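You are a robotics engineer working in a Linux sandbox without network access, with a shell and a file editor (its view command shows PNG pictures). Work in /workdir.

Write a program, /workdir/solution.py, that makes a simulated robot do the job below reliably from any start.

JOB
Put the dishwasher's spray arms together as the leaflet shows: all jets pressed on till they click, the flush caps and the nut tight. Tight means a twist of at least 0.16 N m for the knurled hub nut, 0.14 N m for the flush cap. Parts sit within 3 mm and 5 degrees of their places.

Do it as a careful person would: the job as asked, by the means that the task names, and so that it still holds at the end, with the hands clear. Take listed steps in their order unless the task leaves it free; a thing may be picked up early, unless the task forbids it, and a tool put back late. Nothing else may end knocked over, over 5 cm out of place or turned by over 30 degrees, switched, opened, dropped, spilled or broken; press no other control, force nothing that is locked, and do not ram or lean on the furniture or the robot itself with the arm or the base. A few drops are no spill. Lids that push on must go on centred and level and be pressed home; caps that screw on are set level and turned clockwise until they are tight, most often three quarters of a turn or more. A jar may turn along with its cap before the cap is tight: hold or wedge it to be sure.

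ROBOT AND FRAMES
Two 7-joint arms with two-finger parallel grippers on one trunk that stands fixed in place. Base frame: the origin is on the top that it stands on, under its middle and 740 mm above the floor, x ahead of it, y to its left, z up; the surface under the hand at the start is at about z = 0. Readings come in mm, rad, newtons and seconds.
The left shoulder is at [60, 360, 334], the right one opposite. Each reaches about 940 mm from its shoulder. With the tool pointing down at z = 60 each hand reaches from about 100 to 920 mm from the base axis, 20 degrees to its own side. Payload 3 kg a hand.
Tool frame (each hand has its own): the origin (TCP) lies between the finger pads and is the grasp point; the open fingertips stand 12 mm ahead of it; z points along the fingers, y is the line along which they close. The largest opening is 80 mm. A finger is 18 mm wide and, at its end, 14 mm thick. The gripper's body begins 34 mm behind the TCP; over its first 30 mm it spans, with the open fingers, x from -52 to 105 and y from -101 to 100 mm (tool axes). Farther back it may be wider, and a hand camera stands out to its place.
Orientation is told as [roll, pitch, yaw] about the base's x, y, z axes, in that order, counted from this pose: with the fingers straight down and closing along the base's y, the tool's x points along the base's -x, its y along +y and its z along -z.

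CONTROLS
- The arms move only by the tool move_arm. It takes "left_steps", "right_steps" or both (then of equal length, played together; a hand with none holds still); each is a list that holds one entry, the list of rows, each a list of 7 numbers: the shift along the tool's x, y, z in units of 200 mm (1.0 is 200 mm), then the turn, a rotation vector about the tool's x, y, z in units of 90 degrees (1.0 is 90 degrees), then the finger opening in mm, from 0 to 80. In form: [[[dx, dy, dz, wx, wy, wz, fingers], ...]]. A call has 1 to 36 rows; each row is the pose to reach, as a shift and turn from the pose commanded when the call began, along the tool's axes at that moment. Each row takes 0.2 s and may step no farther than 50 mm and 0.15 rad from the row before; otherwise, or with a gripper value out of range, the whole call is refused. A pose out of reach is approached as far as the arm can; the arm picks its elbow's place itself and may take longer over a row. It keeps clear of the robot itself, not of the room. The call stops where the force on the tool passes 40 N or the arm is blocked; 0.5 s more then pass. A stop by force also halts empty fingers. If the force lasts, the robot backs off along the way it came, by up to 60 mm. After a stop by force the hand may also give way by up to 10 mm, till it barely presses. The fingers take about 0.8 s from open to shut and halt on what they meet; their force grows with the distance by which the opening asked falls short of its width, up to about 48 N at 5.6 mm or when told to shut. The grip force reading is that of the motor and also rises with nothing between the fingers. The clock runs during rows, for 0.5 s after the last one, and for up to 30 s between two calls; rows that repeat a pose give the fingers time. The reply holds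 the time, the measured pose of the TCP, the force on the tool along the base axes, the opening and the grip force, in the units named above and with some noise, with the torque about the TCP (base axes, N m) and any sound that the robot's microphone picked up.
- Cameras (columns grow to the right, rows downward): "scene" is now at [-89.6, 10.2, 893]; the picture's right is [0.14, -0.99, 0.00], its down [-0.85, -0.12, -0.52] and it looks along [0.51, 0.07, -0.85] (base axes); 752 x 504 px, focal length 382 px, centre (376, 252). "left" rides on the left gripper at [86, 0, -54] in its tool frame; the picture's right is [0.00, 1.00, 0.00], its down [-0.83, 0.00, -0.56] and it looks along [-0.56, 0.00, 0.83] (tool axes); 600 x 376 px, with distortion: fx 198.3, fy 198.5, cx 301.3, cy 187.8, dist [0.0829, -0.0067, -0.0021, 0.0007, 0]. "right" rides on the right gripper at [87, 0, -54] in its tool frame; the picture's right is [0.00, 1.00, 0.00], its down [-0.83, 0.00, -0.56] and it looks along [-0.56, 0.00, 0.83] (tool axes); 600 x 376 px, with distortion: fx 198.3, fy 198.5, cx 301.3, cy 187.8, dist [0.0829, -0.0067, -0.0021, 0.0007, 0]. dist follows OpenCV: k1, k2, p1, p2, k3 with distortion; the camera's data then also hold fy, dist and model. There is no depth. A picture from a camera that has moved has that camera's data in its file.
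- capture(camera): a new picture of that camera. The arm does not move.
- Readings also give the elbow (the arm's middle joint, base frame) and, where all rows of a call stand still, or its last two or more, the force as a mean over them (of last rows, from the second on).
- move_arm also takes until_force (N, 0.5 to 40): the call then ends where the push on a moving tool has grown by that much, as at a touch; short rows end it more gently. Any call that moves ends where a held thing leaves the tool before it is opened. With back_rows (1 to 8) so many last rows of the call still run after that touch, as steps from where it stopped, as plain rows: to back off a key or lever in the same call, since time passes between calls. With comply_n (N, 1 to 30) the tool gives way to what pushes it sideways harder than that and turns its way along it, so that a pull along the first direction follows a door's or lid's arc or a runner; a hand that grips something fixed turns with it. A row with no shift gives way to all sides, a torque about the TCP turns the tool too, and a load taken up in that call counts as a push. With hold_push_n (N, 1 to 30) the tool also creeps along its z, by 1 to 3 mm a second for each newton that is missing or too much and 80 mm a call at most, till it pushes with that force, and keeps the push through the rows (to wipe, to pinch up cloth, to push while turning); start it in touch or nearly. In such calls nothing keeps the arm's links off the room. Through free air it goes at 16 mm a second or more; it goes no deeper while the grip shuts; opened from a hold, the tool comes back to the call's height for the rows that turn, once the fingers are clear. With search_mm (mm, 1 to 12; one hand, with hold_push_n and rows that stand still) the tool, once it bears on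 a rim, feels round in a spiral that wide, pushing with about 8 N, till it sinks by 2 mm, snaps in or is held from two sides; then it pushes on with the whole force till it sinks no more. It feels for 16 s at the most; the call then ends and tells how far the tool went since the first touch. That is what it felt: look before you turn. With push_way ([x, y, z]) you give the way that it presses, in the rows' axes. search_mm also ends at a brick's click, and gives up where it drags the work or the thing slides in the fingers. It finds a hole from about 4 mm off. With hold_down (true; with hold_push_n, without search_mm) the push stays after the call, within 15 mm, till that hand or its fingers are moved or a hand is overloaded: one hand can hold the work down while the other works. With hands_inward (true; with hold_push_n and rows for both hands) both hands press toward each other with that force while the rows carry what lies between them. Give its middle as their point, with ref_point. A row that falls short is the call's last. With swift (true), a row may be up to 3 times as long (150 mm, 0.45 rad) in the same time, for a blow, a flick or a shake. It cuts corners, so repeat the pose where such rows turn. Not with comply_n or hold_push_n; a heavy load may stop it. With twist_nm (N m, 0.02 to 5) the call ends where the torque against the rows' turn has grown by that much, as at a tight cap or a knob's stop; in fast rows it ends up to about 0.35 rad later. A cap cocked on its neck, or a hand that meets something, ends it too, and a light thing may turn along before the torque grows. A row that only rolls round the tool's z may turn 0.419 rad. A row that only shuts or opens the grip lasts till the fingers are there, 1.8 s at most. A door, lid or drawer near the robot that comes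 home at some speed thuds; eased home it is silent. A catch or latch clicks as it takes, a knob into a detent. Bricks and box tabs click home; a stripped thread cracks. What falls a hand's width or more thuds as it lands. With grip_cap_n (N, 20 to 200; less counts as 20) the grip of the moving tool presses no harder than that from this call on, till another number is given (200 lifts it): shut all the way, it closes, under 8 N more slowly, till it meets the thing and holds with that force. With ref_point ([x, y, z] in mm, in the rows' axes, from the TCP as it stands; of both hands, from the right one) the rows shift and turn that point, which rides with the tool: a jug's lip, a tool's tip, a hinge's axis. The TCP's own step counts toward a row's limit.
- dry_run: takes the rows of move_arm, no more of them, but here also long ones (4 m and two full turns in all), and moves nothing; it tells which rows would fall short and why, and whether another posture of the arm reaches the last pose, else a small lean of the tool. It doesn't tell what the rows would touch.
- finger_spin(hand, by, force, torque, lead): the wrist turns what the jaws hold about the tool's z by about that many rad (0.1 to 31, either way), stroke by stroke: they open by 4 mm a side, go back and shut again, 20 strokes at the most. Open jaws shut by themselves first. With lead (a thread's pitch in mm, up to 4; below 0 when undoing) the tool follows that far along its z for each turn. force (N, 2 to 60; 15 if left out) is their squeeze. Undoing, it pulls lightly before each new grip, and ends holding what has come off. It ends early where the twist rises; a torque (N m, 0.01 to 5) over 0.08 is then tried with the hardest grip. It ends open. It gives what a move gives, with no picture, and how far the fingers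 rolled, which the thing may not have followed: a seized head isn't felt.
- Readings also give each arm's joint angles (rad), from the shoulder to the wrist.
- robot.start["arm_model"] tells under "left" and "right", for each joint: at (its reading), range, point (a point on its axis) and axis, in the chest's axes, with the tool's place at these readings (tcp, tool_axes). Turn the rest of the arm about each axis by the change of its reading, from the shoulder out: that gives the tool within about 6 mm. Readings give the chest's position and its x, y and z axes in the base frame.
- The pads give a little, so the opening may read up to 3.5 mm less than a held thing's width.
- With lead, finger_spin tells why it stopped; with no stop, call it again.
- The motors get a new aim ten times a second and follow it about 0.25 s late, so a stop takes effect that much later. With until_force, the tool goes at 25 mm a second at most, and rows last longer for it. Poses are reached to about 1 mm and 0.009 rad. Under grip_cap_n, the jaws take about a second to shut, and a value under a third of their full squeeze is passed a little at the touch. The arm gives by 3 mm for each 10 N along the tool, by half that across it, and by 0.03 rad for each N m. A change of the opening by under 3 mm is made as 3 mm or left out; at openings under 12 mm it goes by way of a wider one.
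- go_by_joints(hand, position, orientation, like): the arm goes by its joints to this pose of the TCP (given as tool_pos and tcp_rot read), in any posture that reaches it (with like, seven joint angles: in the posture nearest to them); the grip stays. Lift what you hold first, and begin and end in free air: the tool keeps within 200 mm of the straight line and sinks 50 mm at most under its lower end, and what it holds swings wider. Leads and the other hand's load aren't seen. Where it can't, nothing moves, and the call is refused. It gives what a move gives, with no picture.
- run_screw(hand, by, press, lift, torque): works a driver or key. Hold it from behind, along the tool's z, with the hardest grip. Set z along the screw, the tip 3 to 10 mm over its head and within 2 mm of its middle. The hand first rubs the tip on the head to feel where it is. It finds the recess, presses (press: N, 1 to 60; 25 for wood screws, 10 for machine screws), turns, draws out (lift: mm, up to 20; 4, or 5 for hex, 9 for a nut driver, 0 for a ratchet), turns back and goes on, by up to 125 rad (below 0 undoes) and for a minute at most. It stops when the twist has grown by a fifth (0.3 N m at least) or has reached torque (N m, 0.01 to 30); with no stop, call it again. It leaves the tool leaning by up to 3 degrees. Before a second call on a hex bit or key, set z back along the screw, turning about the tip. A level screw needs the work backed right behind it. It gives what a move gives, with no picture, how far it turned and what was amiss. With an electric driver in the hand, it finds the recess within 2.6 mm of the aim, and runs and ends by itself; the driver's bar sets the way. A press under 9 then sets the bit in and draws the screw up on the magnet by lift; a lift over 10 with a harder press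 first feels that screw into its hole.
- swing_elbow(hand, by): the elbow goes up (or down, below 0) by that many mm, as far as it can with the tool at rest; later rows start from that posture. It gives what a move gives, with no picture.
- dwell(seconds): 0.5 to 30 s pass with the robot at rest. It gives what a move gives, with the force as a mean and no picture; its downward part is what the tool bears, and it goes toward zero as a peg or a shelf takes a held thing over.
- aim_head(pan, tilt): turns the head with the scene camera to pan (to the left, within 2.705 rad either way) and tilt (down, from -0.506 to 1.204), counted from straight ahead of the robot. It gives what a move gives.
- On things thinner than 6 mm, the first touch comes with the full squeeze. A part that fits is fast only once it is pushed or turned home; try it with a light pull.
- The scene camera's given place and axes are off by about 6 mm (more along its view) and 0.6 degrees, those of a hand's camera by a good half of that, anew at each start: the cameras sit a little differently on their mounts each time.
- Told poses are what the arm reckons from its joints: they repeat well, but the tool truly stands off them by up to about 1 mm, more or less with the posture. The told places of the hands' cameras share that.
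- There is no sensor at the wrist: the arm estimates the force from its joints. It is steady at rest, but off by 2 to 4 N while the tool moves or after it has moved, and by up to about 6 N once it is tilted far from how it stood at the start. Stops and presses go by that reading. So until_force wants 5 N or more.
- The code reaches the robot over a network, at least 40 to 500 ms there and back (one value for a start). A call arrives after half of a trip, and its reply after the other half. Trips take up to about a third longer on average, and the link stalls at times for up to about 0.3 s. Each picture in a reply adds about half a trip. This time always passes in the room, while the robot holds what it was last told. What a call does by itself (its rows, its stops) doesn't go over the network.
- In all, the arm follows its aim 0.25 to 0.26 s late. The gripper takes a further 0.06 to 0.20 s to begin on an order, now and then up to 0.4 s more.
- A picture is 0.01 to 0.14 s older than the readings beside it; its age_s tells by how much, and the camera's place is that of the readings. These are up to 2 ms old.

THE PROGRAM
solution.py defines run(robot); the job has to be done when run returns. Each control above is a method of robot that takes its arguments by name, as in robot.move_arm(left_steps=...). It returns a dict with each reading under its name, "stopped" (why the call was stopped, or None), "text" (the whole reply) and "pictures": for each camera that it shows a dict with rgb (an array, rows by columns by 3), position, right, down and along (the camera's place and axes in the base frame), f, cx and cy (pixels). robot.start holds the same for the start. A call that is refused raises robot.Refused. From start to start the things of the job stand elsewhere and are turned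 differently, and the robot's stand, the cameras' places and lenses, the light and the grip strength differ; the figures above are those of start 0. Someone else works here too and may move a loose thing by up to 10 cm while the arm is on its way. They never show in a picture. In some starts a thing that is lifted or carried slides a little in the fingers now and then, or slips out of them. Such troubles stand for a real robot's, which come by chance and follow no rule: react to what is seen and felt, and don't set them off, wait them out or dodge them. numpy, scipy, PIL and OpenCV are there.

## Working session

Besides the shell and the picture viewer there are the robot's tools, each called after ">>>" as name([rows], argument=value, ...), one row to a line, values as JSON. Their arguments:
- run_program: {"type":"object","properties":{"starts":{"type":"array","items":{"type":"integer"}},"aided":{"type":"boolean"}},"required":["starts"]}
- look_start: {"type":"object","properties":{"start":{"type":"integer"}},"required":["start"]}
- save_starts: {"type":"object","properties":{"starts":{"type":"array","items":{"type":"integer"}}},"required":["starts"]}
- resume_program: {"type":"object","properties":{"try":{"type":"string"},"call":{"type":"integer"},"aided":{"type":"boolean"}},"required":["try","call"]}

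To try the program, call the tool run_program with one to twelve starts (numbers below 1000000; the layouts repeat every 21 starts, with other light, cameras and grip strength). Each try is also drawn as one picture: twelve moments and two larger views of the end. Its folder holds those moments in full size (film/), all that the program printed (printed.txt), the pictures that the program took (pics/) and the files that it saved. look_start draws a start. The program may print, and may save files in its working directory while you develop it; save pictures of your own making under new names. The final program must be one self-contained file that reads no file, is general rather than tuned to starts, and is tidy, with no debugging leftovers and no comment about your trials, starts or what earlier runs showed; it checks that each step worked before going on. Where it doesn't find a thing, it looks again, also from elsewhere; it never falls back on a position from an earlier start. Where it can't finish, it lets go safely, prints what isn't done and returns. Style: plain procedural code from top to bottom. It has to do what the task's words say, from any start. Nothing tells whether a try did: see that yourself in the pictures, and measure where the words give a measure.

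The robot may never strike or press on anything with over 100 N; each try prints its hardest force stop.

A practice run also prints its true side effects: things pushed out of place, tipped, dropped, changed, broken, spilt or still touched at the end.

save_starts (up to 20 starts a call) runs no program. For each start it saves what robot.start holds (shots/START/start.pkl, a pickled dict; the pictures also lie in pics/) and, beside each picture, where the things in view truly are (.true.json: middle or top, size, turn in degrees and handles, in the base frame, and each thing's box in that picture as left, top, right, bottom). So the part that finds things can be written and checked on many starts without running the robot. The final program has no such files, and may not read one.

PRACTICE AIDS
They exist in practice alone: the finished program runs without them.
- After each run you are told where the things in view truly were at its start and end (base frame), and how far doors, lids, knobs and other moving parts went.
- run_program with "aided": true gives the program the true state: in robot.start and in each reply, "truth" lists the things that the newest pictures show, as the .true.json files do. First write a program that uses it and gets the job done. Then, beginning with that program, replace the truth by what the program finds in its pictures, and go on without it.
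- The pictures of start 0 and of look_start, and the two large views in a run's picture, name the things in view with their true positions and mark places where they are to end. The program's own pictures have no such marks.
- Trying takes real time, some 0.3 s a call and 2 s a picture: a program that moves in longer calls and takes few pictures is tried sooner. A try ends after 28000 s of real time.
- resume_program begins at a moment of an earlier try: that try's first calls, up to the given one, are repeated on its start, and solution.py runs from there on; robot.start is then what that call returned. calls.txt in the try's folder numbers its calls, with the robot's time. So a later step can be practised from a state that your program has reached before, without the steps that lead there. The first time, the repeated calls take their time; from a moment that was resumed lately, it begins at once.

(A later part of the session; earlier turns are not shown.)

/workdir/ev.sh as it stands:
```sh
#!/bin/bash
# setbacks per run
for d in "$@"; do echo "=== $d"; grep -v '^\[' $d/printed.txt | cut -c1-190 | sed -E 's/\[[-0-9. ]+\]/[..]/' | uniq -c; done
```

>>> run_program(starts=[64,65,67,68,69,70,72,73], aided=true)

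```text
start 64: the program ran to its end; ended at 3303 s after 2021 calls; force stops 1, the hardest at 40 N; side effects: none; picture: runs/033_start64/film.png
truly, at the start (base frame, mm): wash arm middle [452.0, 33.0, 34.0], turned 89.0 degrees; hub seal middle [376.0, -363.0, 14.0], turned -88.0 degrees; rinse arm middle [485.0, -281.0, 15.0], turned -88.0 degrees; bearing washer middle [430.0, -361.0, 14.0], turned -88.0 degrees; knurled hub nut middle [488.0, -358.0, 11.0], turned -88.0 degrees; blue wash jet middle [325.0, 410.0, 13.0], turned -90.0 degrees; blue wash jet middle [551.0, 155.0, 9.0], turned -118.0 degrees; blue wash jet middle [383.0, 410.0, 13.0], turned -90.0 degrees; blue wash jet middle [549.0, 225.0, 9.0], turned 117.0 degrees; blue wash jet middle [440.0, 410.0, 13.0], turned -90.0 degrees; blue wash jet middle [414.0, 303.0, 13.0], turned 108.0 degrees; flush cap middle [548.0, -356.0, 11.0], turned -88.0 degrees; flush cap middle [606.0, -353.0, 11.0], turned -88.0 degrees; red rinse jet middle [498.0, 410.0, 13.0], turned -90.0 degrees; white rinse jet middle [411.0, 349.0, 13.0], turned -4.0 degrees; white rinse jet middle [555.0, 410.0, 13.0], turned -90.0 degrees
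truly, at the end (base frame, mm): wash arm middle [456.0, 25.0, 34.0], turned 88.0 degrees; rinse arm middle [456.0, 25.0, 43.0], turned -92.0 degrees; bearing washer middle [455.0, 25.0, 50.0], turned -87.0 degrees; knurled hub nut middle [456.0, 25.0, 59.0], turned 58.0 degrees; blue wash jet middle [452.0, -87.0, 29.0], turned -91.0 degrees; blue wash jet middle [461.0, 179.0, 29.0], turned -119.0 degrees; blue wash jet middle [453.0, -45.0, 29.0], turned -90.0 degrees; blue wash jet middle [460.0, 137.0, 29.0], turned 117.0 degrees; blue wash jet middle [458.0, 95.0, 29.0], turned -91.0 degrees; blue wash jet middle [450.0, -129.0, 29.0], turned 104.0 degrees; flush cap middle [448.0, -183.0, 27.0], turned -86.0 degrees; flush cap middle [463.0, 233.0, 27.0], turned -89.0 degrees; red rinse jet middle [555.0, 27.0, 9.0], turned -34.0 degrees; white rinse jet middle [384.0, 28.0, 56.0], turned -4.0 degrees; white rinse jet middle [528.0, 22.0, 56.0], turned -91.0 degrees; red rinse jet middle [579.0, 20.0, 56.0], turned -138.0 degrees
^^^^^^^^^^^^^
  File "solution.py", line 585, in glide
    if send(robot, {hand: rows}, **options)["stopped"]:
       ~~~~^^^^^^^^^^^^^^^^^^^^^^^^^^^^^^^^
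  File "solution.py", line 548, in send
    state["reply"] = robot.move_arm(**steps, **options)
                     ~~~~~~~~~~~~~~^^^^^^^^^^^^^^^^^^^^
  File "solution.py", line 1407, in _inject
    if state['reply']['t'] > 3300: raise RuntimeError('practice time is up')
                                   ^^^^^^^^^^^^^^^^^^^^^^^^^^^^^^^^^^^^^^^^^
RuntimeError: practice time is up
Traceback (most recent call last):
  File "solution.py", line 1397, in run
    try: _run(_Spy(robot))
         ~~~~^^^^^^^^^^^^^
  File "solution.py", line 1314, in run
    while steps and attempt(robot, *steps[0]):
                    ~~~~~~~^^^^^^^^^^^^^^^^^^
  File "solution.py", line 1393, in attempt
    return _attempt(robot, name, step, *details)
  File "solution.py", line 1280, in attempt
    step(robot, *details)
    ~~~~^^^^^^^^^^^^^^^^^
  File "solution.py", line 1228, in fit_rinse_jet
    fetch(robot, "left", kind)
    ~~~~~^^^^^^^^^^^^^^^^^^^^^
  File "solution.py", line 900, in fetch
    (recover_rinse_arm if kind == "rinse arm" else recover)(robot, hand, kind)
    ~~~~~~~~~~~~~~~~~~~~~~~~~~~~~~~~~~~~~~~~~~~~~~~~~~~~~~~^^^^^^^^^^^^^^^^^^^
  File "solution.py", line 1335, in g
    r = f(*a, **k)
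  File "solution.py", line 1054, in recover
    pic = look_down(robot, hand_for((x, y), hand), kind, (x, y, 130))
  File "solution.py", line 785, in look_down
    park(robot, OTHER[hand])
    ~~~~^^^^^^^^^^^^^^^^^^^^
  File "solution.py", line 635, in park
    untwist(robot, hand, 0.6)
    ~~~~~~~^^^^^^^^^^^^^^^^^^
  File "solution.py", line 610, in untwist
    go(robot, hand, place, upright(hand, place))
    ~~^^^^^^^^^^^^^^^^^^^^^^^^^^^^^^^^^^^^^^^^^^
  File "solution.py", line 590, in go
    glide(robot, hand, [*by_way_of, (place, angles)], 42.0)
    ~~~~~^^^^^^^^^^^^^^^^^^^^^^^^^^^^^^^^^^^^^^^^^^^^^^^^^^
  File "solution.py", line 585, in glide
    if send(robot, {hand: rows}, **options)["stopped"]:
       ~~~~^^^^^^^^^^^^^^^^^^^^^^^^^^^^^^^^
  File "solution.py", line 548, in send
    state["reply"] = robot.move_arm(**steps, **options)
                     ~~~~~~~~~~~~~~^^^^^^^^^^^^^^^^^^^^
  File "solution.py", line 1407, in _inject
    if state['reply']['t'] > 3300: raise RuntimeError('practice time is up')
                                   ^^^^^^^^^^^^^^^^^^^^^^^^^^^^^^^^^^^^^^^^^
RuntimeError: practice time is up

start 65: the program ran to its end; ended at 1674 s after 1227 calls; force stops 0; side effects: none; picture: runs/033_start65/film.png
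truly, at the start (base frame, mm): wash arm middle [437.0, 16.0, 34.0], turned -90.0 degrees; hub seal middle [338.0, -355.0, 14.0], turned -91.0 degrees; rinse arm middle [452.0, -280.0, 15.0], turned -91.0 degrees; bearing washer middle [392.0, -356.0, 14.0], turned -91.0 degrees; knurled hub nut middle [450.0, -357.0, 11.0], turned -91.0 degrees; blue wash jet middle [336.0, 392.0, 13.0], turned -83.0 degrees; blue wash jet middle [357.0, 333.0, 13.0], turned 51.0 degrees; blue wash jet middle [393.0, 399.0, 13.0], turned -83.0 degrees; blue wash jet middle [537.0, 172.0, 9.0], turned -120.0 degrees; blue wash jet middle [450.0, 406.0, 13.0], turned -83.0 degrees; blue wash jet middle [516.0, 236.0, 9.0], turned 33.0 degrees; flush cap middle [510.0, -359.0, 11.0], turned -91.0 degrees; flush cap middle [568.0, -360.0, 11.0], turned -91.0 degrees; red rinse jet middle [507.0, 412.0, 13.0], turned -83.0 degrees; white rinse jet middle [464.0, 348.0, 13.0], turned 44.0 degrees; white rinse jet middle [565.0, 419.0, 13.0], turned -83.0 degrees
truly, at the end (base frame, mm): wash arm middle [430.0, 14.0, 34.0], turned -91.0 degrees; rinse arm middle [430.0, 14.0, 43.0], turned -91.0 degrees; bearing washer middle [430.0, 14.0, 50.0], turned -91.0 degrees; knurled hub nut middle [430.0, 14.0, 59.0], turned -92.0 degrees; blue wash jet middle [428.0, -98.0, 29.0], turned -84.0 degrees; blue wash jet middle [428.0, -140.0, 29.0], turned 51.0 degrees; blue wash jet middle [429.0, -56.0, 29.0], turned -83.0 degrees; blue wash jet middle [432.0, 168.0, 29.0], turned -121.0 degrees; blue wash jet middle [431.0, 84.0, 29.0], turned -84.0 degrees; blue wash jet middle [431.0, 126.0, 29.0], turned 26.0 degrees; flush cap middle [427.0, -194.0, 27.0], turned -108.0 degrees;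 flush cap middle [433.0, 222.0, 27.0], turned -92.0 degrees; red rinse jet middle [306.0, 17.0, 56.0], turned -79.0 degrees; white rinse jet middle [358.0, 16.0, 56.0], turned 44.0 degrees; white rinse jet middle [502.0, 13.0, 56.0], turned -83.0 degrees; red rinse jet middle [554.0, 12.0, 56.0], turned 161.0 degrees
 gf=0.0
[ 1605.9 #1179] carry_clear  left red jet [450.99 104.16  29.4 ] [0. 0. 1.] -> None 
[ 1614.0 #1185] fit [ 299.7 -127.    10.3] [-42.   2.] score 0.53
[ 1614.0 #1185] fit [ 291.  -151.3   49.5] [-29.  52.] score 0.08
[ 1614.0 #1185] fit [286.9 -95.5  68.7] [38. 41.] score 0.09
[ 1614.0 #1185] examine  left red jet [ 299.9  -126.02    0.  ] -> (([ 299.69 -126.97   10.26],[0. 0. 1.])) TRUE [([300.0, -126.0, 9.0], 0)]
[ 1614.0 #1185] recover  left red jet -> None 
[ 1624.0 #1191] closer red jet [ 300.45 -126.87    0.  ] tri [ 300.45 -126.91   -0.13] 0.18
[ 1627.3 #1192] lower  left [ 300.45 -126.87   37.4 ] [0. 0. 0.] -> 0.30 p=[ 300.5 -127.7   37.7] F=[-1.5, -1.0, 1.6] Tz=0.1 w=25.2 gf=0.1
[ 1628.9 #1195] closer red jet [ 300.45 -126.87    0.  ] tri [ 299.44 -126.64    1.74] 0.37
[ 1631.0 #1196] lower  left [ 300.45 -126.87   16.9 ] [0. 0. 0.] -> -0.50 p=[ 299.8 -126.9   16.4] F=[-2.5, -0.8, 2.2] Tz=0.14 w=25.2 gf=0.0
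[ 1632.7 #1197] fingers  left 0 -> None p=[ 300.  -126.6   16.7] F=[-2.4, -1.8, 3.9] Tz=0.08 w=17.2 gf=45.0
[ 1632.7 #1197] grasp  left red jet [ 300.45 -126.87    0.  ] [ 300.45 -126.87   16.9 ] [0. 0. 0.] -> True 
[ 1635.7 #1200] HELD red rinse jet true-assumed [-0.5  0.5 -0.3] tilt 0
[ 1635.7 #1200] locate_arm  left 0 -> ({..},{..}) arm=[431.2  14.6] 89.4
[ 1637.6 #1202] HELD red rinse jet true-assumed [-1.2  0.1 -0.4] tilt 1
[ 1637.6 #1202] check_load {..} left -> [1.12 0.3 ] 
[ 1644.6 #1205] lower  right [560.6   19.35  81.91] [0.   0.2  0.45] -> -0.01 p=[560.6  18.6  81.9] F=[0.1, 2.8, 1.0] Tz=-0.22 w=0.0 gf=35.2
[ 1647.6 #1206] lower  left [306.77  16.76  74.7 ] [0. 0. 0.] -> 0.20 p=[307.2  16.9  74.9] F=[-2.0, -0.1, 1.0] Tz=0.08 w=17.2 gf=45.7
[ 1648.4 #1208] HELD red rinse jet true-assumed [-1.2  0.2 -0. ] tilt 0
[ 1650.1 #1209] lower  left [306.77  16.76  65.7 ] [0. 0. 0.] -> -0.30 p=[306.8  16.5  65.4] F=[-3.6, -0.1, 1.2] Tz=0.01 w=17.2 gf=45.3
[ 1655.1 #1215] EVENT {'heard': 'snap'} [307.0, 14.7, 63.7] [-6.0, 0.3, 26.5] 17.2
[ 1655.9 #1216] press  left {'left': '1.00', 'right': '0.98'} -> True p=[306.4  17.3  64.8] F=[-0.8, -0.9, 0.0] Tz=0.15 w=17.2 gf=45.0
[ 1657.3 #1217] fingers  left 25.20 -> None p=[306.4  16.2  65.5] F=[-1.3, -0.6, 1.4] Tz=0.03 w=25.2 gf=0.1
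[ 1662.5 #1221] locate_arm  left 0 -> ({..},{..}) arm=[431.   13.9] 89.4
[ 1671.7 #1226] JOINTS left [0.593, -0.766, -1.037, 2.787, -0.803, 0.979, 0.222] -> [-0.492, -0.445, 0.145, 2.847, 0.091, 0.73, -0.433] [385.8, 483.4, 219.7] None
The spray arms are assembled.

start 67: the program ran to its end; ended at 1232 s after 934 calls; force stops 0; side effects: none; picture: runs/033_start67/film.png
truly, at the start (base frame, mm): wash arm middle [420.0, 18.0, 34.0], turned -95.0 degrees; hub seal middle [328.0, -360.0, 14.0], turned -90.0 degrees; rinse arm middle [440.0, -283.0, 15.0], turned -90.0 degrees; bearing washer middle [382.0, -360.0, 14.0], turned -90.0 degrees; knurled hub nut middle [440.0, -360.0, 11.0], turned -90.0 degrees; blue wash jet middle [325.0, 410.0, 13.0], turned -90.0 degrees; blue wash jet middle [565.0, 217.0, 9.0], turned 13.0 degrees; blue wash jet middle [383.0, 410.0, 13.0], turned -90.0 degrees; blue wash jet middle [440.0, 317.0, 13.0], turned -81.0 degrees; blue wash jet middle [440.0, 410.0, 13.0], turned -90.0 degrees; blue wash jet middle [516.0, 241.0, 9.0], turned -167.0 degrees; flush cap middle [500.0, -360.0, 11.0], turned -90.0 degrees; flush cap middle [558.0, -360.0, 11.0], turned -90.0 degrees; red rinse jet middle [498.0, 410.0, 13.0], turned -90.0 degrees; white rinse jet middle [490.0, 313.0, 13.0], turned 22.0 degrees; white rinse jet middle [555.0, 410.0, 13.0], turned -90.0 degrees
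truly, at the end (base frame, mm): wash arm middle [422.0, 15.0, 34.0], turned -98.0 degrees; rinse arm middle [422.0, 15.0, 43.0], turned -97.0 degrees; bearing washer middle [422.0, 15.0, 50.0], turned -90.0 degrees; knurled hub nut middle [422.0, 15.0, 59.0], turned -90.0 degrees; blue wash jet middle [408.0, -96.0, 29.0], turned -91.0 degrees; blue wash jet middle [443.0, 168.0, 29.0], turned 11.0 degrees; blue wash jet middle [402.0, -138.0, 29.0], turned -92.0 degrees; blue wash jet middle [413.0, -54.0, 29.0], turned -82.0 degrees; blue wash jet middle [432.0, 84.0, 29.0], turned -92.0 degrees; blue wash jet middle [437.0, 126.0, 29.0], turned -169.0 degrees; flush cap middle [395.0, -191.0, 27.0], turned -92.0 degrees; flush cap middle [450.0, 221.0, 27.0], turned -92.0 degrees; red rinse jet middle [299.0, 30.0, 56.0], turned -90.0 degrees; white rinse jet middle [351.0, 24.0, 56.0], turned 24.0 degrees; white rinse jet middle [494.0, 7.0, 56.0], turned -90.0 degrees; red rinse jet middle [545.0, 0.0, 56.0], turned -49.0 degrees
': '0.98'} -> True p=[546.2  -0.3  65.9] F=[1.5, 0.4, 0.8] Tz=-0.1 w=17.5 gf=29.7
[ 1159.6 #878] fingers  left 25.50 -> None p=[546.1  -0.4  65.9] F=[1.0, 1.1, 1.7] Tz=-0.06 w=25.5 gf=0.2
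[ 1164.5 #882] locate_arm  left 0 -> ({..},{..}) arm=[423.5  15. ] 82.7
[ 1166.4 #884] ===== press on the red jet at -124 mm (cpu 44)
[ 1170.3 #887] locate_arm  left 0 -> ({..},{..}) arm=[423.6  15. ] 82.6
[ 1173.1 #890] SWING left [0.079, 0.023, 0.855, 2.702, -0.033, 0.426, 0.962] -> [0.079, 0.024, 0.853, 2.7, -0.035, 0.429, 0.962] [300.8, 29.8, 125.6]
[ 1179.6 #896] closer red jet [499.86 411.85   4.  ] tri [499.45 411.66   4.31] 0.2
[ 1182.7 #897] lower  left [499.86 411.85  41.4 ] [0. 0. 0.] -> 0.40 p=[499.5 411.9  41.8] F=[1.9, 0.3, 1.6] Tz=-0.02 w=25.5 gf=0.0
[ 1185.8 #902] closer red jet [499.86 411.85   4.  ] tri [499.31 411.62   4.94] 0.37
[ 1187.9 #903] lower  left [499.86 411.85  20.9 ] [0. 0. 0.] -> 0.30 p=[500.1 411.7  21.2] F=[-1.4, 1.6, 2.1] Tz=-0.01 w=25.5 gf=0.2
[ 1189.1 #904] fingers  left 0 -> None p=[500.1 411.7  21.2] F=[-1.8, 1.4, 2.6] Tz=0.08 w=17.5 gf=29.3
[ 1189.1 #904] grasp  left red jet [499.86 411.85   4.  ] [499.86 411.85  20.9 ] [0. 0. 0.] -> True 
[ 1193.3 #907] HELD red rinse jet true-assumed [-1.1  0.2 -0.2] tilt 1
[ 1193.3 #907] locate_arm  left 0 -> ({..},{..}) arm=[423.6  14.9] 82.7
[ 1195.1 #909] HELD red rinse jet true-assumed [-0.6  0.3  0.2] tilt 0
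[ 1195.1 #909] check_load {..} left -> [ 1.61 -0.29] 
[ 1203.6 #912] lower  right [552.05   6.41  81.91] [0.   0.2  0.45] -> 0.39 p=[551.8   6.7  82.3] F=[0.1, 0.8, -0.8] Tz=0.24 w=0.0 gf=22.4
[ 1206.6 #913] lower  left [300.81  30.49  75.2 ] [0. 0. 0.] -> 0.20 p=[300.8  30.   75.4] F=[0.9, 1.7, 2.0] Tz=0.0 w=17.5 gf=28.9
[ 1209.8 #918] HELD red rinse jet true-assumed [-0.8 -0.2  0.1] tilt 0
[ 1211.8 #919] lower  left [300.81  30.49  66.2 ] [0. 0. 0.] -> 1.60 p=[300.2  30.   67.8] F=[0.2, 0.8, 2.2] Tz=-0.04 w=17.5 gf=29.1
[ 1214.9 #923] EVENT {'heard': 'snap'} [300.8, 29.6, 64.5] [-5.9, 4.7, 18.1] 17.5
[ 1216.4 #924] press  left {'left': '1.00', 'right': '0.98'} -> True p=[301.   29.7  68.8] F=[-0.3, 1.9, 0.3] Tz=-0.06 w=17.5 gf=28.3
[ 1218.1 #925] fingers  left 25.50 -> None p=[300.8  29.7  68.2] F=[-0.5, 2.4, 1.5] Tz=-0.04 w=25.5 gf=0.0
[ 1223.3 #929] locate_arm  left 0 -> ({..},{..}) arm=[423.4  15.1] 82.7
[ 1226.3 #932] SWING left [0.122, 0.017, 0.815, 2.705, -0.031, 0.421, 0.97] -> [0.122, 0.021, 0.813, 2.704, -0.031, 0.424, 0.969] [300.1, 30.0, 126.0]
The spray arms are assembled.

start 68: the program ran to its end; ended at 1353 s after 963 calls; force stops 1, the hardest at 40 N; side effects: none; picture: runs/033_start68/film.png
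truly, at the start (base frame, mm): wash arm middle [436.0, 43.0, 34.0], turned -91.0 degrees; hub seal middle [356.0, -371.0, 14.0], turned -86.0 degrees; rinse arm middle [463.0, -286.0, 15.0], turned -86.0 degrees; bearing washer middle [410.0, -367.0, 14.0], turned -86.0 degrees; knurled hub nut middle [468.0, -363.0, 11.0], turned -86.0 degrees; blue wash jet middle [327.0, 416.0, 13.0], turned -90.0 degrees; blue wash jet middle [326.0, 333.0, 13.0], turned 78.0 degrees; blue wash jet middle [385.0, 416.0, 13.0], turned -90.0 degrees; blue wash jet middle [422.0, 351.0, 13.0], turned -66.0 degrees; blue wash jet middle [442.0, 417.0, 13.0], turned -90.0 degrees; blue wash jet middle [550.0, 203.0, 9.0], turned 49.0 degrees; flush cap middle [528.0, -359.0, 11.0], turned -86.0 degrees; flush cap middle [586.0, -355.0, 11.0], turned -86.0 degrees; red rinse jet middle [500.0, 417.0, 13.0], turned -90.0 degrees; white rinse jet middle [566.0, 326.0, 13.0], turned -30.0 degrees; white rinse jet middle [557.0, 418.0, 13.0], turned -90.0 degrees
truly, at the end (base frame, mm): wash arm middle [437.0, 45.0, 34.0], turned -91.0 degrees; rinse arm middle [436.0, 45.0, 43.0], turned -91.0 degrees; bearing washer middle [437.0, 44.0, 50.0], turned -84.0 degrees; knurled hub nut middle [437.0, 45.0, 59.0], turned -84.0 degrees; blue wash jet middle [434.0, -67.0, 29.0], turned -90.0 degrees; blue wash jet middle [435.0, -25.0, 29.0], turned 77.0 degrees; blue wash jet middle [433.0, -109.0, 29.0], turned -89.0 degrees; blue wash jet middle [439.0, 114.0, 29.0], turned -66.0 degrees; blue wash jet middle [440.0, 156.0, 29.0], turned -90.0 degrees; blue wash jet middle [441.0, 198.0, 29.0], turned 48.0 degrees; flush cap middle [432.0, -163.0, 27.0], turned -85.0 degrees;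 flush cap middle [442.0, 252.0, 27.0], turned -8.0 degrees; red rinse jet middle [560.0, 43.0, 56.0], turned -89.0 degrees; white rinse jet middle [508.0, 44.0, 56.0], turned -28.0 degrees; white rinse jet middle [364.0, 45.0, 56.0], turned -89.0 degrees; red rinse jet middle [312.0, 46.0, 56.0], turned -132.0 degrees
 0.5  0.2] tilt 0
[ 1281.7 #908] lower  left [560.76  42.45  65.9 ] [0. 0. 0.] -> 1.50 p=[561.1  42.2  67.4] F=[1.1, 0.5, 1.6] Tz=0.0 w=17.3 gf=40.5
[ 1284.2 #911] EVENT {'heard': 'snap'} [560.6, 41.5, 64.3] [-7.3, 3.1, 17.2] 17.3
[ 1285.0 #912] press  left {'left': '1.00', 'right': '0.98'} -> True p=[560.4  42.8  63.8] F=[-0.1, -0.6, 1.5] Tz=-0.04 w=17.3 gf=40.3
[ 1286.0 #913] fingers  left 25.30 -> None p=[560.3  43.   63.4] F=[-1.0, 0.5, -0.5] Tz=0.02 w=25.3 gf=0.0
[ 1291.1 #917] locate_arm  left 0 -> ({..},{..}) arm=[437.5  44.6] 88.2
[ 1293.0 #919] ===== press on the red jet at -124 mm (cpu 65)
[ 1297.2 #922] locate_arm  left 0 -> ({..},{..}) arm=[437.4  44.2] 88.2
[ 1306.5 #932] closer red jet [526.14 261.49   0.  ] tri [525.17 261.69   0.78] 0.41
[ 1309.9 #933] lower  left [526.14 261.49  37.4 ] [0. 0. 0.] -> 0.40 p=[526.  261.3  37.8] F=[-0.6, 1.4, -0.8] Tz=0.02 w=25.3 gf=0.0
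[ 1309.9 #934] closer red jet [526.14 261.49   0.  ] tri [525.05 261.78   1.06] 0.42
[ 1312.2 #935] lower  left [526.14 261.49  16.9 ] [0. 0. 0.] -> -0.20 p=[526.4 261.8  16.7] F=[-1.5, 0.0, -0.6] Tz=0.02 w=25.3 gf=0.0
[ 1313.2 #936] fingers  left 0 -> None p=[526.3 261.8  16.8] F=[-1.6, 0.0, -0.4] Tz=0.02 w=17.3 gf=40.3
[ 1313.2 #936] grasp  left red jet [526.14 261.49   0.  ] [526.14 261.49  16.9 ] [0. 0. 0.] -> True 
[ 1316.3 #939] HELD red rinse jet true-assumed [123.1  -0.5 -45.1] tilt 0
[ 1316.3 #939] locate_arm  left 0 -> ({..},{..}) arm=[437.3  44.4] 88.3
[ 1318.9 #941] HELD red rinse jet true-assumed [246.5  -5.1 -59.6] tilt 0
[ 1318.9 #941] check_load {..} left -> [0.52 0.17] 
[ 1326.2 #944] lower  right [566.71  50.    81.91] [0.   0.2  0.45] -> -0.21 p=[566.9  49.4  81.7] F=[-0.8, 3.0, 1.1] Tz=0.31 w=0.0 gf=27.8
[ 1329.2 #945] lower  left [313.47  45.94  74.8 ] [0. 0. 0.] -> 0.20 p=[313.1  45.9  75. ] F=[0.3, 0.2, 0.1] Tz=-0.04 w=17.3 gf=39.8
[ 1330.0 #947] HELD red rinse jet true-assumed [247.5  -3.3 -10.1] tilt 0
[ 1331.9 #948] lower  left [313.47  45.94  65.8 ] [0. 0. 0.] -> 0.20 p=[313.2  46.   66. ] F=[0.0, 0.8, 1.3] Tz=-0.05 w=17.3 gf=39.7
[ 1336.1 #953] EVENT {'heard': 'snap'} [313.6, 45.6, 64.0] [-3.5, 5.6, 24.7] 17.3
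[ 1337.0 #954] press  left {'left': '1.00', 'right': '0.98'} -> True p=[313.4  45.7  64.8] F=[2.5, 1.8, -1.8] Tz=-0.11 w=17.3 gf=40.1
[ 1338.0 #955] fingers  left 25.30 -> None p=[313.3  45.8  65.3] F=[-0.3, -0.5, -2.4] Tz=-0.11 w=25.3 gf=0.1
[ 1344.1 #959] locate_arm  left 0 -> ({..},{..}) arm=[437.7  44.2] 88.3
The spray arms are assembled.

start 69: the program ran to its end; ended at 945 s after 737 calls; force stops 0; side effects: none; picture: runs/033_start69/film.png
truly, at the start (base frame, mm): wash arm middle [447.0, 107.0, 34.0], turned -86.0 degrees; hub seal middle [328.0, -260.0, 14.0], turned -90.0 degrees; rinse arm middle [440.0, -183.0, 15.0], turned -90.0 degrees; bearing washer middle [382.0, -260.0, 14.0], turned -90.0 degrees; knurled hub nut middle [440.0, -260.0, 11.0], turned -90.0 degrees; blue wash jet middle [335.0, 533.0, 13.0], turned -85.0 degrees; blue wash jet middle [324.0, 378.0, 9.0], turned -85.0 degrees; blue wash jet middle [392.0, 538.0, 13.0], turned -85.0 degrees; blue wash jet middle [540.0, 255.0, 9.0], turned 21.0 degrees; blue wash jet middle [449.0, 543.0, 13.0], turned -85.0 degrees; blue wash jet middle [597.0, 451.0, 13.0], turned 84.0 degrees; flush cap middle [500.0, -260.0, 11.0], turned -90.0 degrees; flush cap middle [558.0, -260.0, 11.0], turned -90.0 degrees; red rinse jet middle [507.0, 547.0, 13.0], turned -85.0 degrees; white rinse jet middle [401.0, 439.0, 13.0], turned -172.0 degrees; white rinse jet middle [564.0, 552.0, 13.0], turned -85.0 degrees
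truly, at the end (base frame, mm): wash arm middle [444.0, 105.0, 34.0], turned -88.0 degrees; hub seal middle [352.0, -181.0, 26.0], turned -106.0 degrees; rinse arm middle [440.0, -183.0, 15.0], turned -90.0 degrees; bearing washer middle [382.0, -260.0, 14.0], turned -90.0 degrees; knurled hub nut middle [440.0, -260.0, 11.0], turned -90.0 degrees; blue wash jet middle [449.0, -7.0, 29.0], turned -86.0 degrees; blue wash jet middle [441.0, 175.0, 29.0], turned -85.0 degrees; blue wash jet middle [451.0, -49.0, 29.0], turned -85.0 degrees; blue wash jet middle [437.0, 259.0, 29.0], turned 21.0 degrees; blue wash jet middle [447.0, 35.0, 29.0], turned -85.0 degrees; blue wash jet middle [439.0, 217.0, 29.0], turned 82.0 degrees; flush cap middle [453.0, -103.0, 27.0], turned -107.0 degrees; flush cap middle [435.0, 313.0, 27.0], turned -90.0 degrees; red rinse jet middle [507.0, 547.0, 13.0], turned -85.0 degrees; white rinse jet middle [402.0, 439.0, 13.0], turned -172.0 degrees; white rinse jet middle [564.0, 552.0, 13.0], turned -85.0 degrees
3
[  618.8 #473] feel_top  right [443.6  104.76  32.  ] 22 -> -3.90 p=[443.7 105.1  40.5] F=[-0.3, -0.1, 1.4] Tz=0.12 w=22.0 gf=0.3
put on the hub seal: its top is -3.9 mm off the height it should have
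[  679.1 #525] fit [407.7 161.2  50.3] [ 8. 77.] score 0.26
[  679.1 #525] fit [419.4 119.3  69. ] [171. 157.] score 0.23
[  679.1 #525] fit [420.  158.   26.1] [ 2. 74.] score 0.19
[  679.1 #525] examine  right hub seal [410.5  126.26  12.  ] -> () TRUE []
[  697.3 #531] fit [ 355.  -183.7   37.9] [-89. 133.] score 0.26
[  697.3 #531] fit [ 410.1 -224.    45.8] [147. 139.] score 0.17
[  697.3 #531] fit [ 329.5 -183.9   43.7] [151. 107.] score 0.19
[  697.3 #531] examine  right hub seal [ 371.5  -195.74   12.  ] -> () TRUE [([352.0, -181.0, 26.0], 14)]
[  713.9 #537] fit [ 352.8 -176.6   40.5] [-157.  131.] score 0.25
[  713.9 #537] fit [ 365.8 -188.3   16. ] [-117.  119.] score 0.22
[  713.9 #537] fit [ 343.2 -170.7   49.1] [ 4. 86.] score 0.18
[  713.9 #537] examine  right hub seal [ 357.   -173.74   12.  ] -> () TRUE [([352.0, -181.0, 26.0], 14)]
[  730.8 #543] fit [ 381.5 -261.3   10.4] [149. 165.] score 0.63
[  730.8 #543] fit [ 358.9 -263.8   12.7] [-77. 141.] score 0.32
[  730.8 #543] fit [ 409.8 -230.9   54. ] [-130.  140.] score 0.17
[  730.8 #543] examine  right hub seal [ 385.5  -267.24   12.  ] -> (([ 381.48 -261.25   10.41],[0. 0. 1.])) TRUE []
[  730.8 #543] recover  right hub seal -> None 
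[  754.0 #557] SWING left [-0.483, -0.192, 0.815, 2.871, 0.347, 0.426, 0.005] -> [-0.482, -0.192, 0.813, 2.871, 0.351, 0.426, 0.003] [400.9, 274.6, 130.5]
[  756.0 #560] SWING left [-0.461, -0.145, 0.932, 2.817, 0.274, 0.426, 0.211] -> [-0.459, -0.143, 0.927, 2.819, 0.279, 0.424, 0.204] [399.3, 214.6, 129.5]
put on the hub seal: the hub seal is no longer where it was seen
put on the hub seal: the hub seal is no longer where it was seen
put on the hub seal: the hub seal is no longer where it was seen
put on the hub seal: the hub seal is no longer where it was seen
put on the hub seal: the hub seal is no longer where it was seen
put on the hub seal: the hub seal is no longer where it was seen
put on the hub seal: the hub seal is no longer where it was seen
put on the hub seal: the hub seal is no longer where it was seen
Not done: put on the hub seal; put on the rinse arm; put on the washer; put on the hub nut; tighten the hub nut; press on the white jet at -72 mm; press on the white jet at 72 mm; press on the red jet at 124 mm; press on the red jet at -124 mm

start 70: the program ran to its end; ended at 1006 s after 687 calls; force stops 1, the hardest at 44 N; side effects: none; picture: runs/033_start70/film.png
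truly, at the start (base frame, mm): wash arm middle [476.0, 122.0, 34.0], turned 89.0 degrees; hub seal middle [328.0, -260.0, 14.0], turned -90.0 degrees; rinse arm middle [440.0, -183.0, 15.0], turned -90.0 degrees; bearing washer middle [382.0, -260.0, 14.0], turned -90.0 degrees; knurled hub nut middle [440.0, -260.0, 11.0], turned -90.0 degrees; blue wash jet middle [325.0, 510.0, 13.0], turned -90.0 degrees; blue wash jet middle [324.0, 365.0, 9.0], turned 174.0 degrees; blue wash jet middle [383.0, 510.0, 13.0], turned -90.0 degrees; blue wash jet middle [397.0, 449.0, 13.0], turned -83.0 degrees; blue wash jet middle [440.0, 510.0, 13.0], turned -90.0 degrees; blue wash jet middle [564.0, 288.0, 9.0], turned 78.0 degrees; flush cap middle [500.0, -260.0, 11.0], turned -90.0 degrees; flush cap middle [558.0, -260.0, 11.0], turned -90.0 degrees; red rinse jet middle [498.0, 510.0, 13.0], turned -90.0 degrees; white rinse jet middle [529.0, 451.0, 13.0], turned -31.0 degrees; white rinse jet middle [555.0, 510.0, 13.0], turned -90.0 degrees
truly, at the end (base frame, mm): wash arm middle [471.0, 126.0, 34.0], turned 89.0 degrees; hub seal middle [361.0, -152.0, 11.0], turned 91.0 degrees; rinse arm middle [436.0, -185.0, 15.0], turned -90.0 degrees; bearing washer middle [384.0, -260.0, 14.0], turned -90.0 degrees; knurled hub nut middle [442.0, -260.0, 11.0], turned -90.0 degrees; blue wash jet middle [470.0, 56.0, 29.0], turned -90.0 degrees; blue wash jet middle [473.0, 238.0, 29.0], turned -98.0 degrees; blue wash jet middle [469.0, 14.0, 29.0], turned -90.0 degrees; blue wash jet middle [469.0, -28.0, 29.0], turned -81.0 degrees; blue wash jet middle [472.0, 196.0, 29.0], turned -90.0 degrees; blue wash jet middle [474.0, 280.0, 29.0], turned 78.0 degrees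; flush cap middle [474.0, 334.0, 27.0], turned -92.0 degrees; flush cap middle [468.0, -82.0, 27.0], turned -88.0 degrees; white rinse jet middle [529.0, 451.0, 13.0], turned -31.0 degrees; white rinse jet middle [555.0, 510.0, 13.0], turned -90.0 degrees; red rinse jet middle [578.0, 453.0, 13.0], turned -162.0 degrees
658] [358.2, -95.2, 130.2]
[  956.2 #651] closer hub seal [ 363.49 -153.63    0.  ] tri [ 364.04 -153.72   -0.57] 0.17
[  961.5 #653] lower  right [ 363.49 -153.63   24.4 ] [0. 0. 0.] -> 14.70 p=[ 364.1 -153.9   39.1] F=[-0.2, 0.8, 1.4] Tz=-0.01 w=42.9 gf=0.1
put on the hub seal: something is in the way over the hub seal
[  964.0 #655] SWING right [-0.426, -0.051, 1.052, 2.833, 0.134, 0.33, 0.496] -> [-0.426, -0.051, 1.052, 2.833, 0.126, 0.332, 0.503] [364.2, -154.3, 109.6]
[  969.8 #659] SWING right [-0.339, -0.159, 1.011, 2.817, 0.311, 0.431, 0.387] -> [-0.337, -0.159, 1.005, 2.819, 0.316, 0.429, 0.38] [365.7, -153.8, 129.5]
[  972.5 #662] SWING right [-0.4, -0.03, 1.133, 2.717, 0.07, 0.436, 0.667] -> [-0.401, -0.024, 1.133, 2.717, 0.061, 0.433, 0.672] [363.6, -93.6, 130.4]
[  974.0 #664] closer hub seal [ 359.01 -154.     12.  ] tri [ 357.98 -153.75   13.54] 0.43
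[  979.3 #666] lower  right [ 359.01 -154.     36.4 ] [0. 0. 0.] -> 2.50 p=[ 358.9 -154.    38.9] F=[1.2, 0.3, 0.9] Tz=0.02 w=42.9 gf=0.1
[  983.2 #671] closer hub seal [ 359.01 -154.     12.  ] tri [ 357.61 -153.28   14.1 ] 0.68
[  984.7 #672] EVENT {'stopped': 'stopped in row 2 (right hand): the force on the tool passed its limit at 44 N (the readings are from after the stop); the commanded pose is now the measured one'} [359.2, -153.7, 38.4] [-3.2, 1.2, 14.8] 42.9
[  984.7 #672] lower  right [ 359.01 -154.     24.4 ] [0. 0. 0.] -> 14.00 p=[ 359.2 -153.7   38.4] F=[-3.2, 1.2, 14.8] Tz=-0.13 w=42.9 gf=0.2
[  985.6 #673] grasp  right hub seal [ 359.01 -154.     12.  ] [ 359.01 -154.     24.4 ] [0. 0. 0.] -> False 
put on the hub seal: the grip missed the hub seal
[  988.2 #675] SWING right [-0.469, -0.075, 1.122, 2.84, 0.206, 0.34, 0.457] -> [-0.469, -0.075, 1.122, 2.84, 0.199, 0.342, 0.463] [359.2, -154.3, 110.2]
[  994.7 #679] SWING right [-0.342, -0.19, 1.038, 2.829, 0.377, 0.443, 0.346] -> [0.283, -0.113, 0.347, 2.843, 0.091, 0.41, 0.545] [358.3, -153.1, 129.6]
[  997.4 #683] closer hub seal [ 360.8  -152.82    8.06] tri [ 360.12 -153.22    8.76] 1.13
[ 1002.7 #685] lower  right [ 360.8  -152.82   32.46] [0. 0. 0.] -> 6.44 p=[ 361.  -153.1   38.9] F=[1.8, -0.5, 3.0] Tz=-0.15 w=42.9 gf=0.0
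put on the hub seal: something is in the way over the hub seal
Not done: put on the hub seal; put on the rinse arm; put on the washer; put on the hub nut; tighten the hub nut; press on the white jet at -72 mm; press on the white jet at 72 mm; press on the red jet at 124 mm; press on the red jet at -124 mm

start 72: the program ran to its end; ended at 1764 s after 1248 calls; force stops 0; side effects: none; picture: runs/033_start72/film.png
truly, at the start (base frame, mm): wash arm middle [454.0, 109.0, 34.0], turned -87.0 degrees; hub seal middle [344.0, -264.0, 14.0], turned -88.0 degrees; rinse arm middle [454.0, -184.0, 15.0], turned -88.0 degrees; bearing washer middle [398.0, -263.0, 14.0], turned -88.0 degrees; knurled hub nut middle [456.0, -261.0, 11.0], turned -88.0 degrees; blue wash jet middle [325.0, 510.0, 13.0], turned -90.0 degrees; blue wash jet middle [336.0, 419.0, 13.0], turned -5.0 degrees; blue wash jet middle [383.0, 510.0, 13.0], turned -90.0 degrees; blue wash jet middle [537.0, 454.0, 13.0], turned -31.0 degrees; blue wash jet middle [440.0, 510.0, 13.0], turned -90.0 degrees; blue wash jet middle [418.0, 439.0, 13.0], turned 73.0 degrees; flush cap middle [516.0, -259.0, 11.0], turned -88.0 degrees; flush cap middle [574.0, -258.0, 11.0], turned -88.0 degrees; red rinse jet middle [498.0, 510.0, 13.0], turned -90.0 degrees; white rinse jet middle [395.0, 402.0, 13.0], turned 15.0 degrees; white rinse jet middle [555.0, 510.0, 13.0], turned -90.0 degrees
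truly, at the end (base frame, mm): wash arm middle [447.0, 111.0, 34.0], turned -87.0 degrees; rinse arm middle [447.0, 112.0, 43.0], turned -87.0 degrees; bearing washer middle [447.0, 112.0, 50.0], turned -87.0 degrees; knurled hub nut middle [447.0, 111.0, 59.0], turned -89.0 degrees; blue wash jet middle [443.0, 181.0, 29.0], turned -90.0 degrees; blue wash jet middle [441.0, 223.0, 29.0], turned -6.0 degrees; blue wash jet middle [451.0, 41.0, 29.0], turned -92.0 degrees; blue wash jet middle [439.0, 265.0, 29.0], turned -32.0 degrees; blue wash jet middle [453.0, -1.0, 29.0], turned -90.0 degrees; blue wash jet middle [455.0, -43.0, 29.0], turned 73.0 degrees; flush cap middle [458.0, -96.0, 27.0], turned -89.0 degrees; flush cap middle [436.0, 319.0, 27.0], turned -88.0 degrees; red rinse jet middle [570.0, 118.0, 56.0], turned -90.0 degrees; white rinse jet middle [375.0, 108.0, 56.0], turned 10.0 degrees; white rinse jet middle [519.0, 115.0, 56.0], turned -89.0 degrees; red rinse jet middle [323.0, 105.0, 56.0], turned 14.0 degrees
eft [569.54 117.17  66.1 ] [0. 0. 0.] -> -0.40 p=[569.8 116.9  65.7] F=[0.7, -0.5, 0.1] Tz=-0.01 w=17.3 gf=42.0
[ 1685.9 #1191] EVENT {'heard': 'snap'} [570.5, 115.8, 64.9] [-6.0, 0.8, 23.8] 17.3
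[ 1687.5 #1192] press  left {'left': '1.00', 'right': '0.98'} -> True p=[569.4 117.1  66.4] F=[-0.6, -0.8, -1.8] Tz=0.02 w=17.3 gf=41.9
[ 1689.3 #1193] fingers  left 25.30 -> None p=[569.4 117.1  66.3] F=[-0.4, -1.0, -0.3] Tz=0.01 w=25.4 gf=0.2
[ 1694.4 #1197] locate_arm  left 0 -> ({..},{..}) arm=[446.2 110.8] 93.1
[ 1696.3 #1199] ===== press on the red jet at -124 mm (cpu 99)
[ 1700.0 #1202] locate_arm  left 0 -> ({..},{..}) arm=[445.8 110.9] 93.2
[ 1720.9 #1220] closer red jet [586.89 270.6    0.  ] tri [586.07 270.76   1.22] 0.15
[ 1724.3 #1221] lower  left [586.89 270.6   37.4 ] [0. 0. 0.] -> -0.50 p=[587.1 270.4  36.9] F=[-0.5, -0.5, 1.1] Tz=-0.13 w=25.4 gf=0.1
[ 1724.3 #1222] closer red jet [586.89 270.6    0.  ] tri [586.   270.73   1.32] 0.18
[ 1726.6 #1223] lower  left [586.89 270.6   16.9 ] [0. 0. 0.] -> -0.20 p=[587.3 271.   16.7] F=[-0.2, -1.2, 0.9] Tz=-0.05 w=25.4 gf=0.0
[ 1727.6 #1224] fingers  left 0 -> None p=[587.3 271.   16.8] F=[-0.2, -1.3, 1.0] Tz=-0.05 w=17.2 gf=42.2
[ 1727.6 #1224] grasp  left red jet [586.89 270.6    0.  ] [586.89 270.6   16.9 ] [0. 0. 0.] -> True 
[ 1730.7 #1227] HELD red rinse jet true-assumed [125.7   6.3 -45.6] tilt 0
[ 1730.7 #1227] locate_arm  left 0 -> ({..},{..}) arm=[446.1 110.7] 93.2
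[ 1732.5 #1229] HELD red rinse jet true-assumed [248.6  13.6 -60.2] tilt 0
[ 1732.5 #1229] check_load {..} left -> [ 1.68 -0.4 ] 
[ 1741.1 #1232] lower  right [575.41 123.89  81.91] [0.   0.2  0.45] -> 0.49 p=[575.  124.1  82.4] F=[-1.4, -1.7, 0.6] Tz=0.06 w=0.0 gf=29.5
[ 1744.1 #1233] lower  left [322.67 105.08  74.8 ] [0. 0. 0.] -> -0.10 p=[322.4 105.   74.7] F=[-0.6, -1.5, -0.3] Tz=0.12 w=17.2 gf=41.2
[ 1744.1 #1234] HELD red rinse jet true-assumed [249.   13.2  -9.9] tilt 0
[ 1745.9 #1235] lower  left [322.67 105.08  65.8 ] [0. 0. 0.] -> 0.50 p=[322.2 104.4  66.3] F=[-0.2, -1.0, -1.3] Tz=0.02 w=17.2 gf=41.7
[ 1748.4 #1238] EVENT {'heard': 'snap'} [322.5, 104.1, 64.0] [-3.2, -0.1, 14.0] 17.2
[ 1749.2 #1239] press  left {'left': '1.00', 'right': '0.98'} -> True p=[322.3 105.2  65.1] F=[0.1, -0.7, -1.2] Tz=0.02 w=17.2 gf=41.7
[ 1750.3 #1240] fingers  left 25.20 -> None p=[322.2 105.1  65.5] F=[-0.7, 0.2, -0.5] Tz=0.02 w=25.1 gf=0.0
[ 1755.5 #1244] locate_arm  left 0 -> ({..},{..}) arm=[445.6 111. ] 93.2
The spray arms are assembled.

start 73: the program ran to its end; ended at 1068 s after 723 calls; force stops 0; side effects: none; picture: runs/033_start73/film.png
truly, at the start (base frame, mm): wash arm middle [452.0, 121.0, 34.0], turned -85.0 degrees; hub seal middle [363.0, -264.0, 14.0], turned -92.0 degrees; rinse arm middle [477.0, -190.0, 15.0], turned -92.0 degrees; bearing washer middle [417.0, -265.0, 14.0], turned -92.0 degrees; knurled hub nut middle [475.0, -267.0, 11.0], turned -92.0 degrees; blue wash jet middle [325.0, 510.0, 13.0], turned -90.0 degrees; blue wash jet middle [323.0, 368.0, 9.0], turned 30.0 degrees; blue wash jet middle [383.0, 510.0, 13.0], turned -90.0 degrees; blue wash jet middle [369.0, 452.0, 13.0], turned 142.0 degrees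; blue wash jet middle [440.0, 510.0, 13.0], turned -90.0 degrees; blue wash jet middle [517.0, 408.0, 13.0], turned 179.0 degrees; flush cap middle [534.0, -269.0, 11.0], turned -92.0 degrees; flush cap middle [592.0, -270.0, 11.0], turned -92.0 degrees; red rinse jet middle [498.0, 510.0, 13.0], turned -90.0 degrees; white rinse jet middle [403.0, 404.0, 13.0], turned -153.0 degrees; white rinse jet middle [555.0, 510.0, 13.0], turned -90.0 degrees
truly, at the end (base frame, mm): wash arm middle [453.0, 121.0, 34.0], turned -85.0 degrees; rinse arm middle [452.0, 122.0, 43.0], turned -85.0 degrees; bearing washer middle [428.0, -166.0, 6.0], turned -93.0 degrees; knurled hub nut middle [477.0, -266.0, 11.0], turned -92.0 degrees; blue wash jet middle [443.0, 233.0, 29.0], turned -91.0 degrees; blue wash jet middle [439.0, 275.0, 29.0], turned 116.0 degrees; blue wash jet middle [447.0, 191.0, 29.0], turned -91.0 degrees; blue wash jet middle [466.0, -32.0, 29.0], turned 143.0 degrees; blue wash jet middle [459.0, 52.0, 29.0], turned -91.0 degrees; blue wash jet middle [462.0, 10.0, 29.0], turned 179.0 degrees; flush cap middle [470.0, -86.0, 27.0], turned -93.0 degrees; flush cap middle [435.0, 329.0, 27.0], turned -107.0 degrees; red rinse jet middle [498.0, 510.0, 13.0], turned -90.0 degrees; white rinse jet middle [403.0, 404.0, 13.0], turned -153.0 degrees; white rinse jet middle [555.0, 510.0, 13.0], turned -90.0 degrees; red rinse jet middle [586.0, 420.0, 13.0], turned -125.0 degrees
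truly, parts that move: salad spinner lid turns from 0 (shut) to 105 (open) degrees: -0 at the start, -0 to -0 on the way, -0 at the end
tri [ 427.52 -166.15    4.13] 0.2
[ 1026.0 #691] lower  right [ 427.75 -166.13   16.4 ] [0. 0. 0.] -> 7.70 p=[ 428.  -165.8   24.1] F=[0.7, -0.4, -0.9] Tz=0.13 w=38.1 gf=0.0
[ 1027.0 #692] grasp  right washer [ 427.75 -166.13    4.  ] [ 427.75 -166.13   16.4 ] [0. 0. 0.] -> False 
[ 1028.0 #693] lower  right [ 427.75 -166.13   25.1 ] [0. 0. 0.] -> -0.20 p=[ 428.  -166.4   24.9] F=[1.0, 0.2, -2.7] Tz=-0.08 w=38.1 gf=0.0
[ 1028.0 #693] grasp  right washer [ 427.75 -166.13    4.  ] [ 427.75 -166.13   25.1 ] [0. 0. 0.] -> False 
put on the washer: the grip missed the washer
[ 1036.9 #701] closer washer [ 428.21 -165.86    4.  ] tri [ 426.83 -165.82    6.18] 0.09
[ 1041.1 #702] lower  right [ 428.21 -165.86   28.4 ] [0. 0. 0.] -> 0.00 p=[ 428.3 -165.7   28.4] F=[0.3, -0.2, -0.7] Tz=0.18 w=38.1 gf=0.1
[ 1041.1 #703] closer washer [ 428.21 -165.86    4.  ] tri [ 427.59 -165.88    4.66] 0.31
[ 1044.6 #705] lower  right [ 428.21 -165.86   16.4 ] [0. 0. 0.] -> 7.80 p=[ 428.6 -165.1   24.2] F=[1.5, -1.0, -0.2] Tz=0.11 w=38.1 gf=0.0
[ 1045.5 #706] grasp  right washer [ 428.21 -165.86    4.  ] [ 428.21 -165.86   16.4 ] [0. 0. 0.] -> False 
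[ 1046.5 #707] lower  right [ 428.21 -165.86   25.1 ] [0. 0. 0.] -> 0.00 p=[ 428.3 -166.3   25.1] F=[0.8, 1.5, -1.4] Tz=0.02 w=38.1 gf=0.0
[ 1046.5 #707] grasp  right washer [ 428.21 -165.86    4.  ] [ 428.21 -165.86   25.1 ] [0. 0. 0.] -> False 
put on the washer: the grip missed the washer
[ 1055.5 #715] closer washer [ 428.55 -165.92    4.  ] tri [ 427.71 -165.94    5.23] 0.21
[ 1059.7 #716] lower  right [ 428.55 -165.92   28.4 ] [0. 0. 0.] -> -0.40 p=[ 428.8 -166.    28. ] F=[0.8, -0.1, -3.8] Tz=0.16 w=38.1 gf=0.1
[ 1059.7 #717] closer washer [ 428.55 -165.92    4.  ] tri [ 428.36 -165.9     3.88] 0.32
[ 1063.0 #719] lower  right [ 428.55 -165.92   16.4 ] [0. 0. 0.] -> 7.70 p=[ 429.1 -165.5   24.1] F=[1.3, 0.0, -2.3] Tz=0.01 w=38.1 gf=0.1
[ 1063.9 #720] grasp  right washer [ 428.55 -165.92    4.  ] [ 428.55 -165.92   16.4 ] [0. 0. 0.] -> False 
[ 1064.9 #721] lower  right [ 428.55 -165.92   25.1 ] [0. 0. 0.] -> -0.10 p=[ 428.3 -165.6   25. ] F=[1.9, 0.0, -3.5] Tz=0.0 w=38.1 gf=0.1
[ 1064.9 #721] grasp  right washer [ 428.55 -165.92    4.  ] [ 428.55 -165.92   25.1 ] [0. 0. 0.] -> False 
put on the washer: the grip missed the washer
Not done: put on the washer; put on the hub nut; tighten the hub nut; press on the white jet at -72 mm; press on the white jet at 72 mm; press on the red jet at 124 mm; press on the red jet at -124 mm
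```

```bash
cd /workdir; ./ev.sh runs/033_* | grep -v '^ *[0-9]* \( \|Traceback\)'; grep -H "INJECT" runs/033_*/printed.txt | cut -c1-150; grep -H "passed its limit" runs/033_*/printed.txt | cut -c1-330
```

```text
=== runs/033_start64
=== runs/033_start65
=== runs/033_start67
=== runs/033_start68
=== runs/033_start69
=== runs/033_start70
=== runs/033_start72
=== runs/033_start73
runs/033_start64/printed.txt:[  839.7 #551] INJECT hub nut row 5 of 12 from [ 487.2 -358.   109.6]
runs/033_start64/printed.txt:[ 1443.1 #931] INJECT red jet row 7 of 9 from [483.6 313.9 110.4]
runs/033_start64/printed.txt:[ 1819.0 #1147] INJECT red jet row 10 of 12 from [499.5 411.  110. ]
runs/033_start65/printed.txt:[  584.1 #462] INJECT hub seal row 5 of 12 from [ 337.3 -356.4  110.1]
runs/033_start65/printed.txt:[ 1202.0 #909] INJECT red jet row 7 of 9 from [510.1 350.7 110.1]
runs/033_start65/printed.txt:[ 1504.4 #1112] INJECT red jet row 9 of 12 from [508.7 411.9 110.2]
runs/033_start67/printed.txt:[  705.0 #528] INJECT washer row 1 of 3 from [ 382.1 -359.9   24.6]
runs/033_start68/printed.txt:[  444.3 #344] INJECT flush cap row 3 of 12 from [ 587.4 -355.5  110. ]
runs/033_start69/printed.txt:[  599.4 #465] INJECT hub seal row 2 of 12 from [ 325.7 -260.5  110.7]
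runs/033_start70/printed.txt:[  668.2 #453] INJECT hub seal row 2 of 12 from [ 327.5 -261.7  110.2]
runs/033_start72/printed.txt:[  615.9 #465] INJECT hub seal row 1 of 3 from [ 344.5 -264.1   24.6]
runs/033_start72/printed.txt:[  783.5 #581] INJECT washer row 2 of 3 from [ 398.8 -260.    24.5]
runs/033_start72/printed.txt:[ 1364.2 #978] INJECT white jet row 2 of 3 from [393.6 405.2  24.9]
runs/033_start73/printed.txt:[  792.3 #527] INJECT washer row 2 of 12 from [ 417.  -265.6  110.1]
runs/033_start64/printed.txt:[ 2052.1 #1259] EVENT {'stopped': 'stopped in row 10 (right hand): the force on the tool passed its limit at 40 N (the readings are from after the stop); the commanded pose is now the measured one'} [473.2, -560.2, 113.1] [0.9, 0.5, -0.9] 26.0
runs/033_start64/printed.txt:press on the red jet at -124 mm: the right hand did not get to [ 482. -574.  100.]: stopped in row 10 (right hand): the force on the tool passed its limit at 40 N (the readings are from after the stop); the commanded pose is now the measured one
runs/033_start68/printed.txt:[  896.3 #640] EVENT {'stopped': 'stopped in row 7 (right hand): the force on the tool passed its limit at 40 N (the readings are from after the stop); the commanded pose is now the measured one'} [437.4, 45.0, 64.8] [-0.7, 2.9, 0.0] 22.1
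runs/033_start70/printed.txt:[  984.7 #672] EVENT {'stopped': 'stopped in row 2 (right hand): the force on the tool passed its limit at 44 N (the readings are from after the stop); the commanded pose is now the measured one'} [359.2, -153.7, 38.4] [-3.2, 1.2, 14.8] 42.9
```

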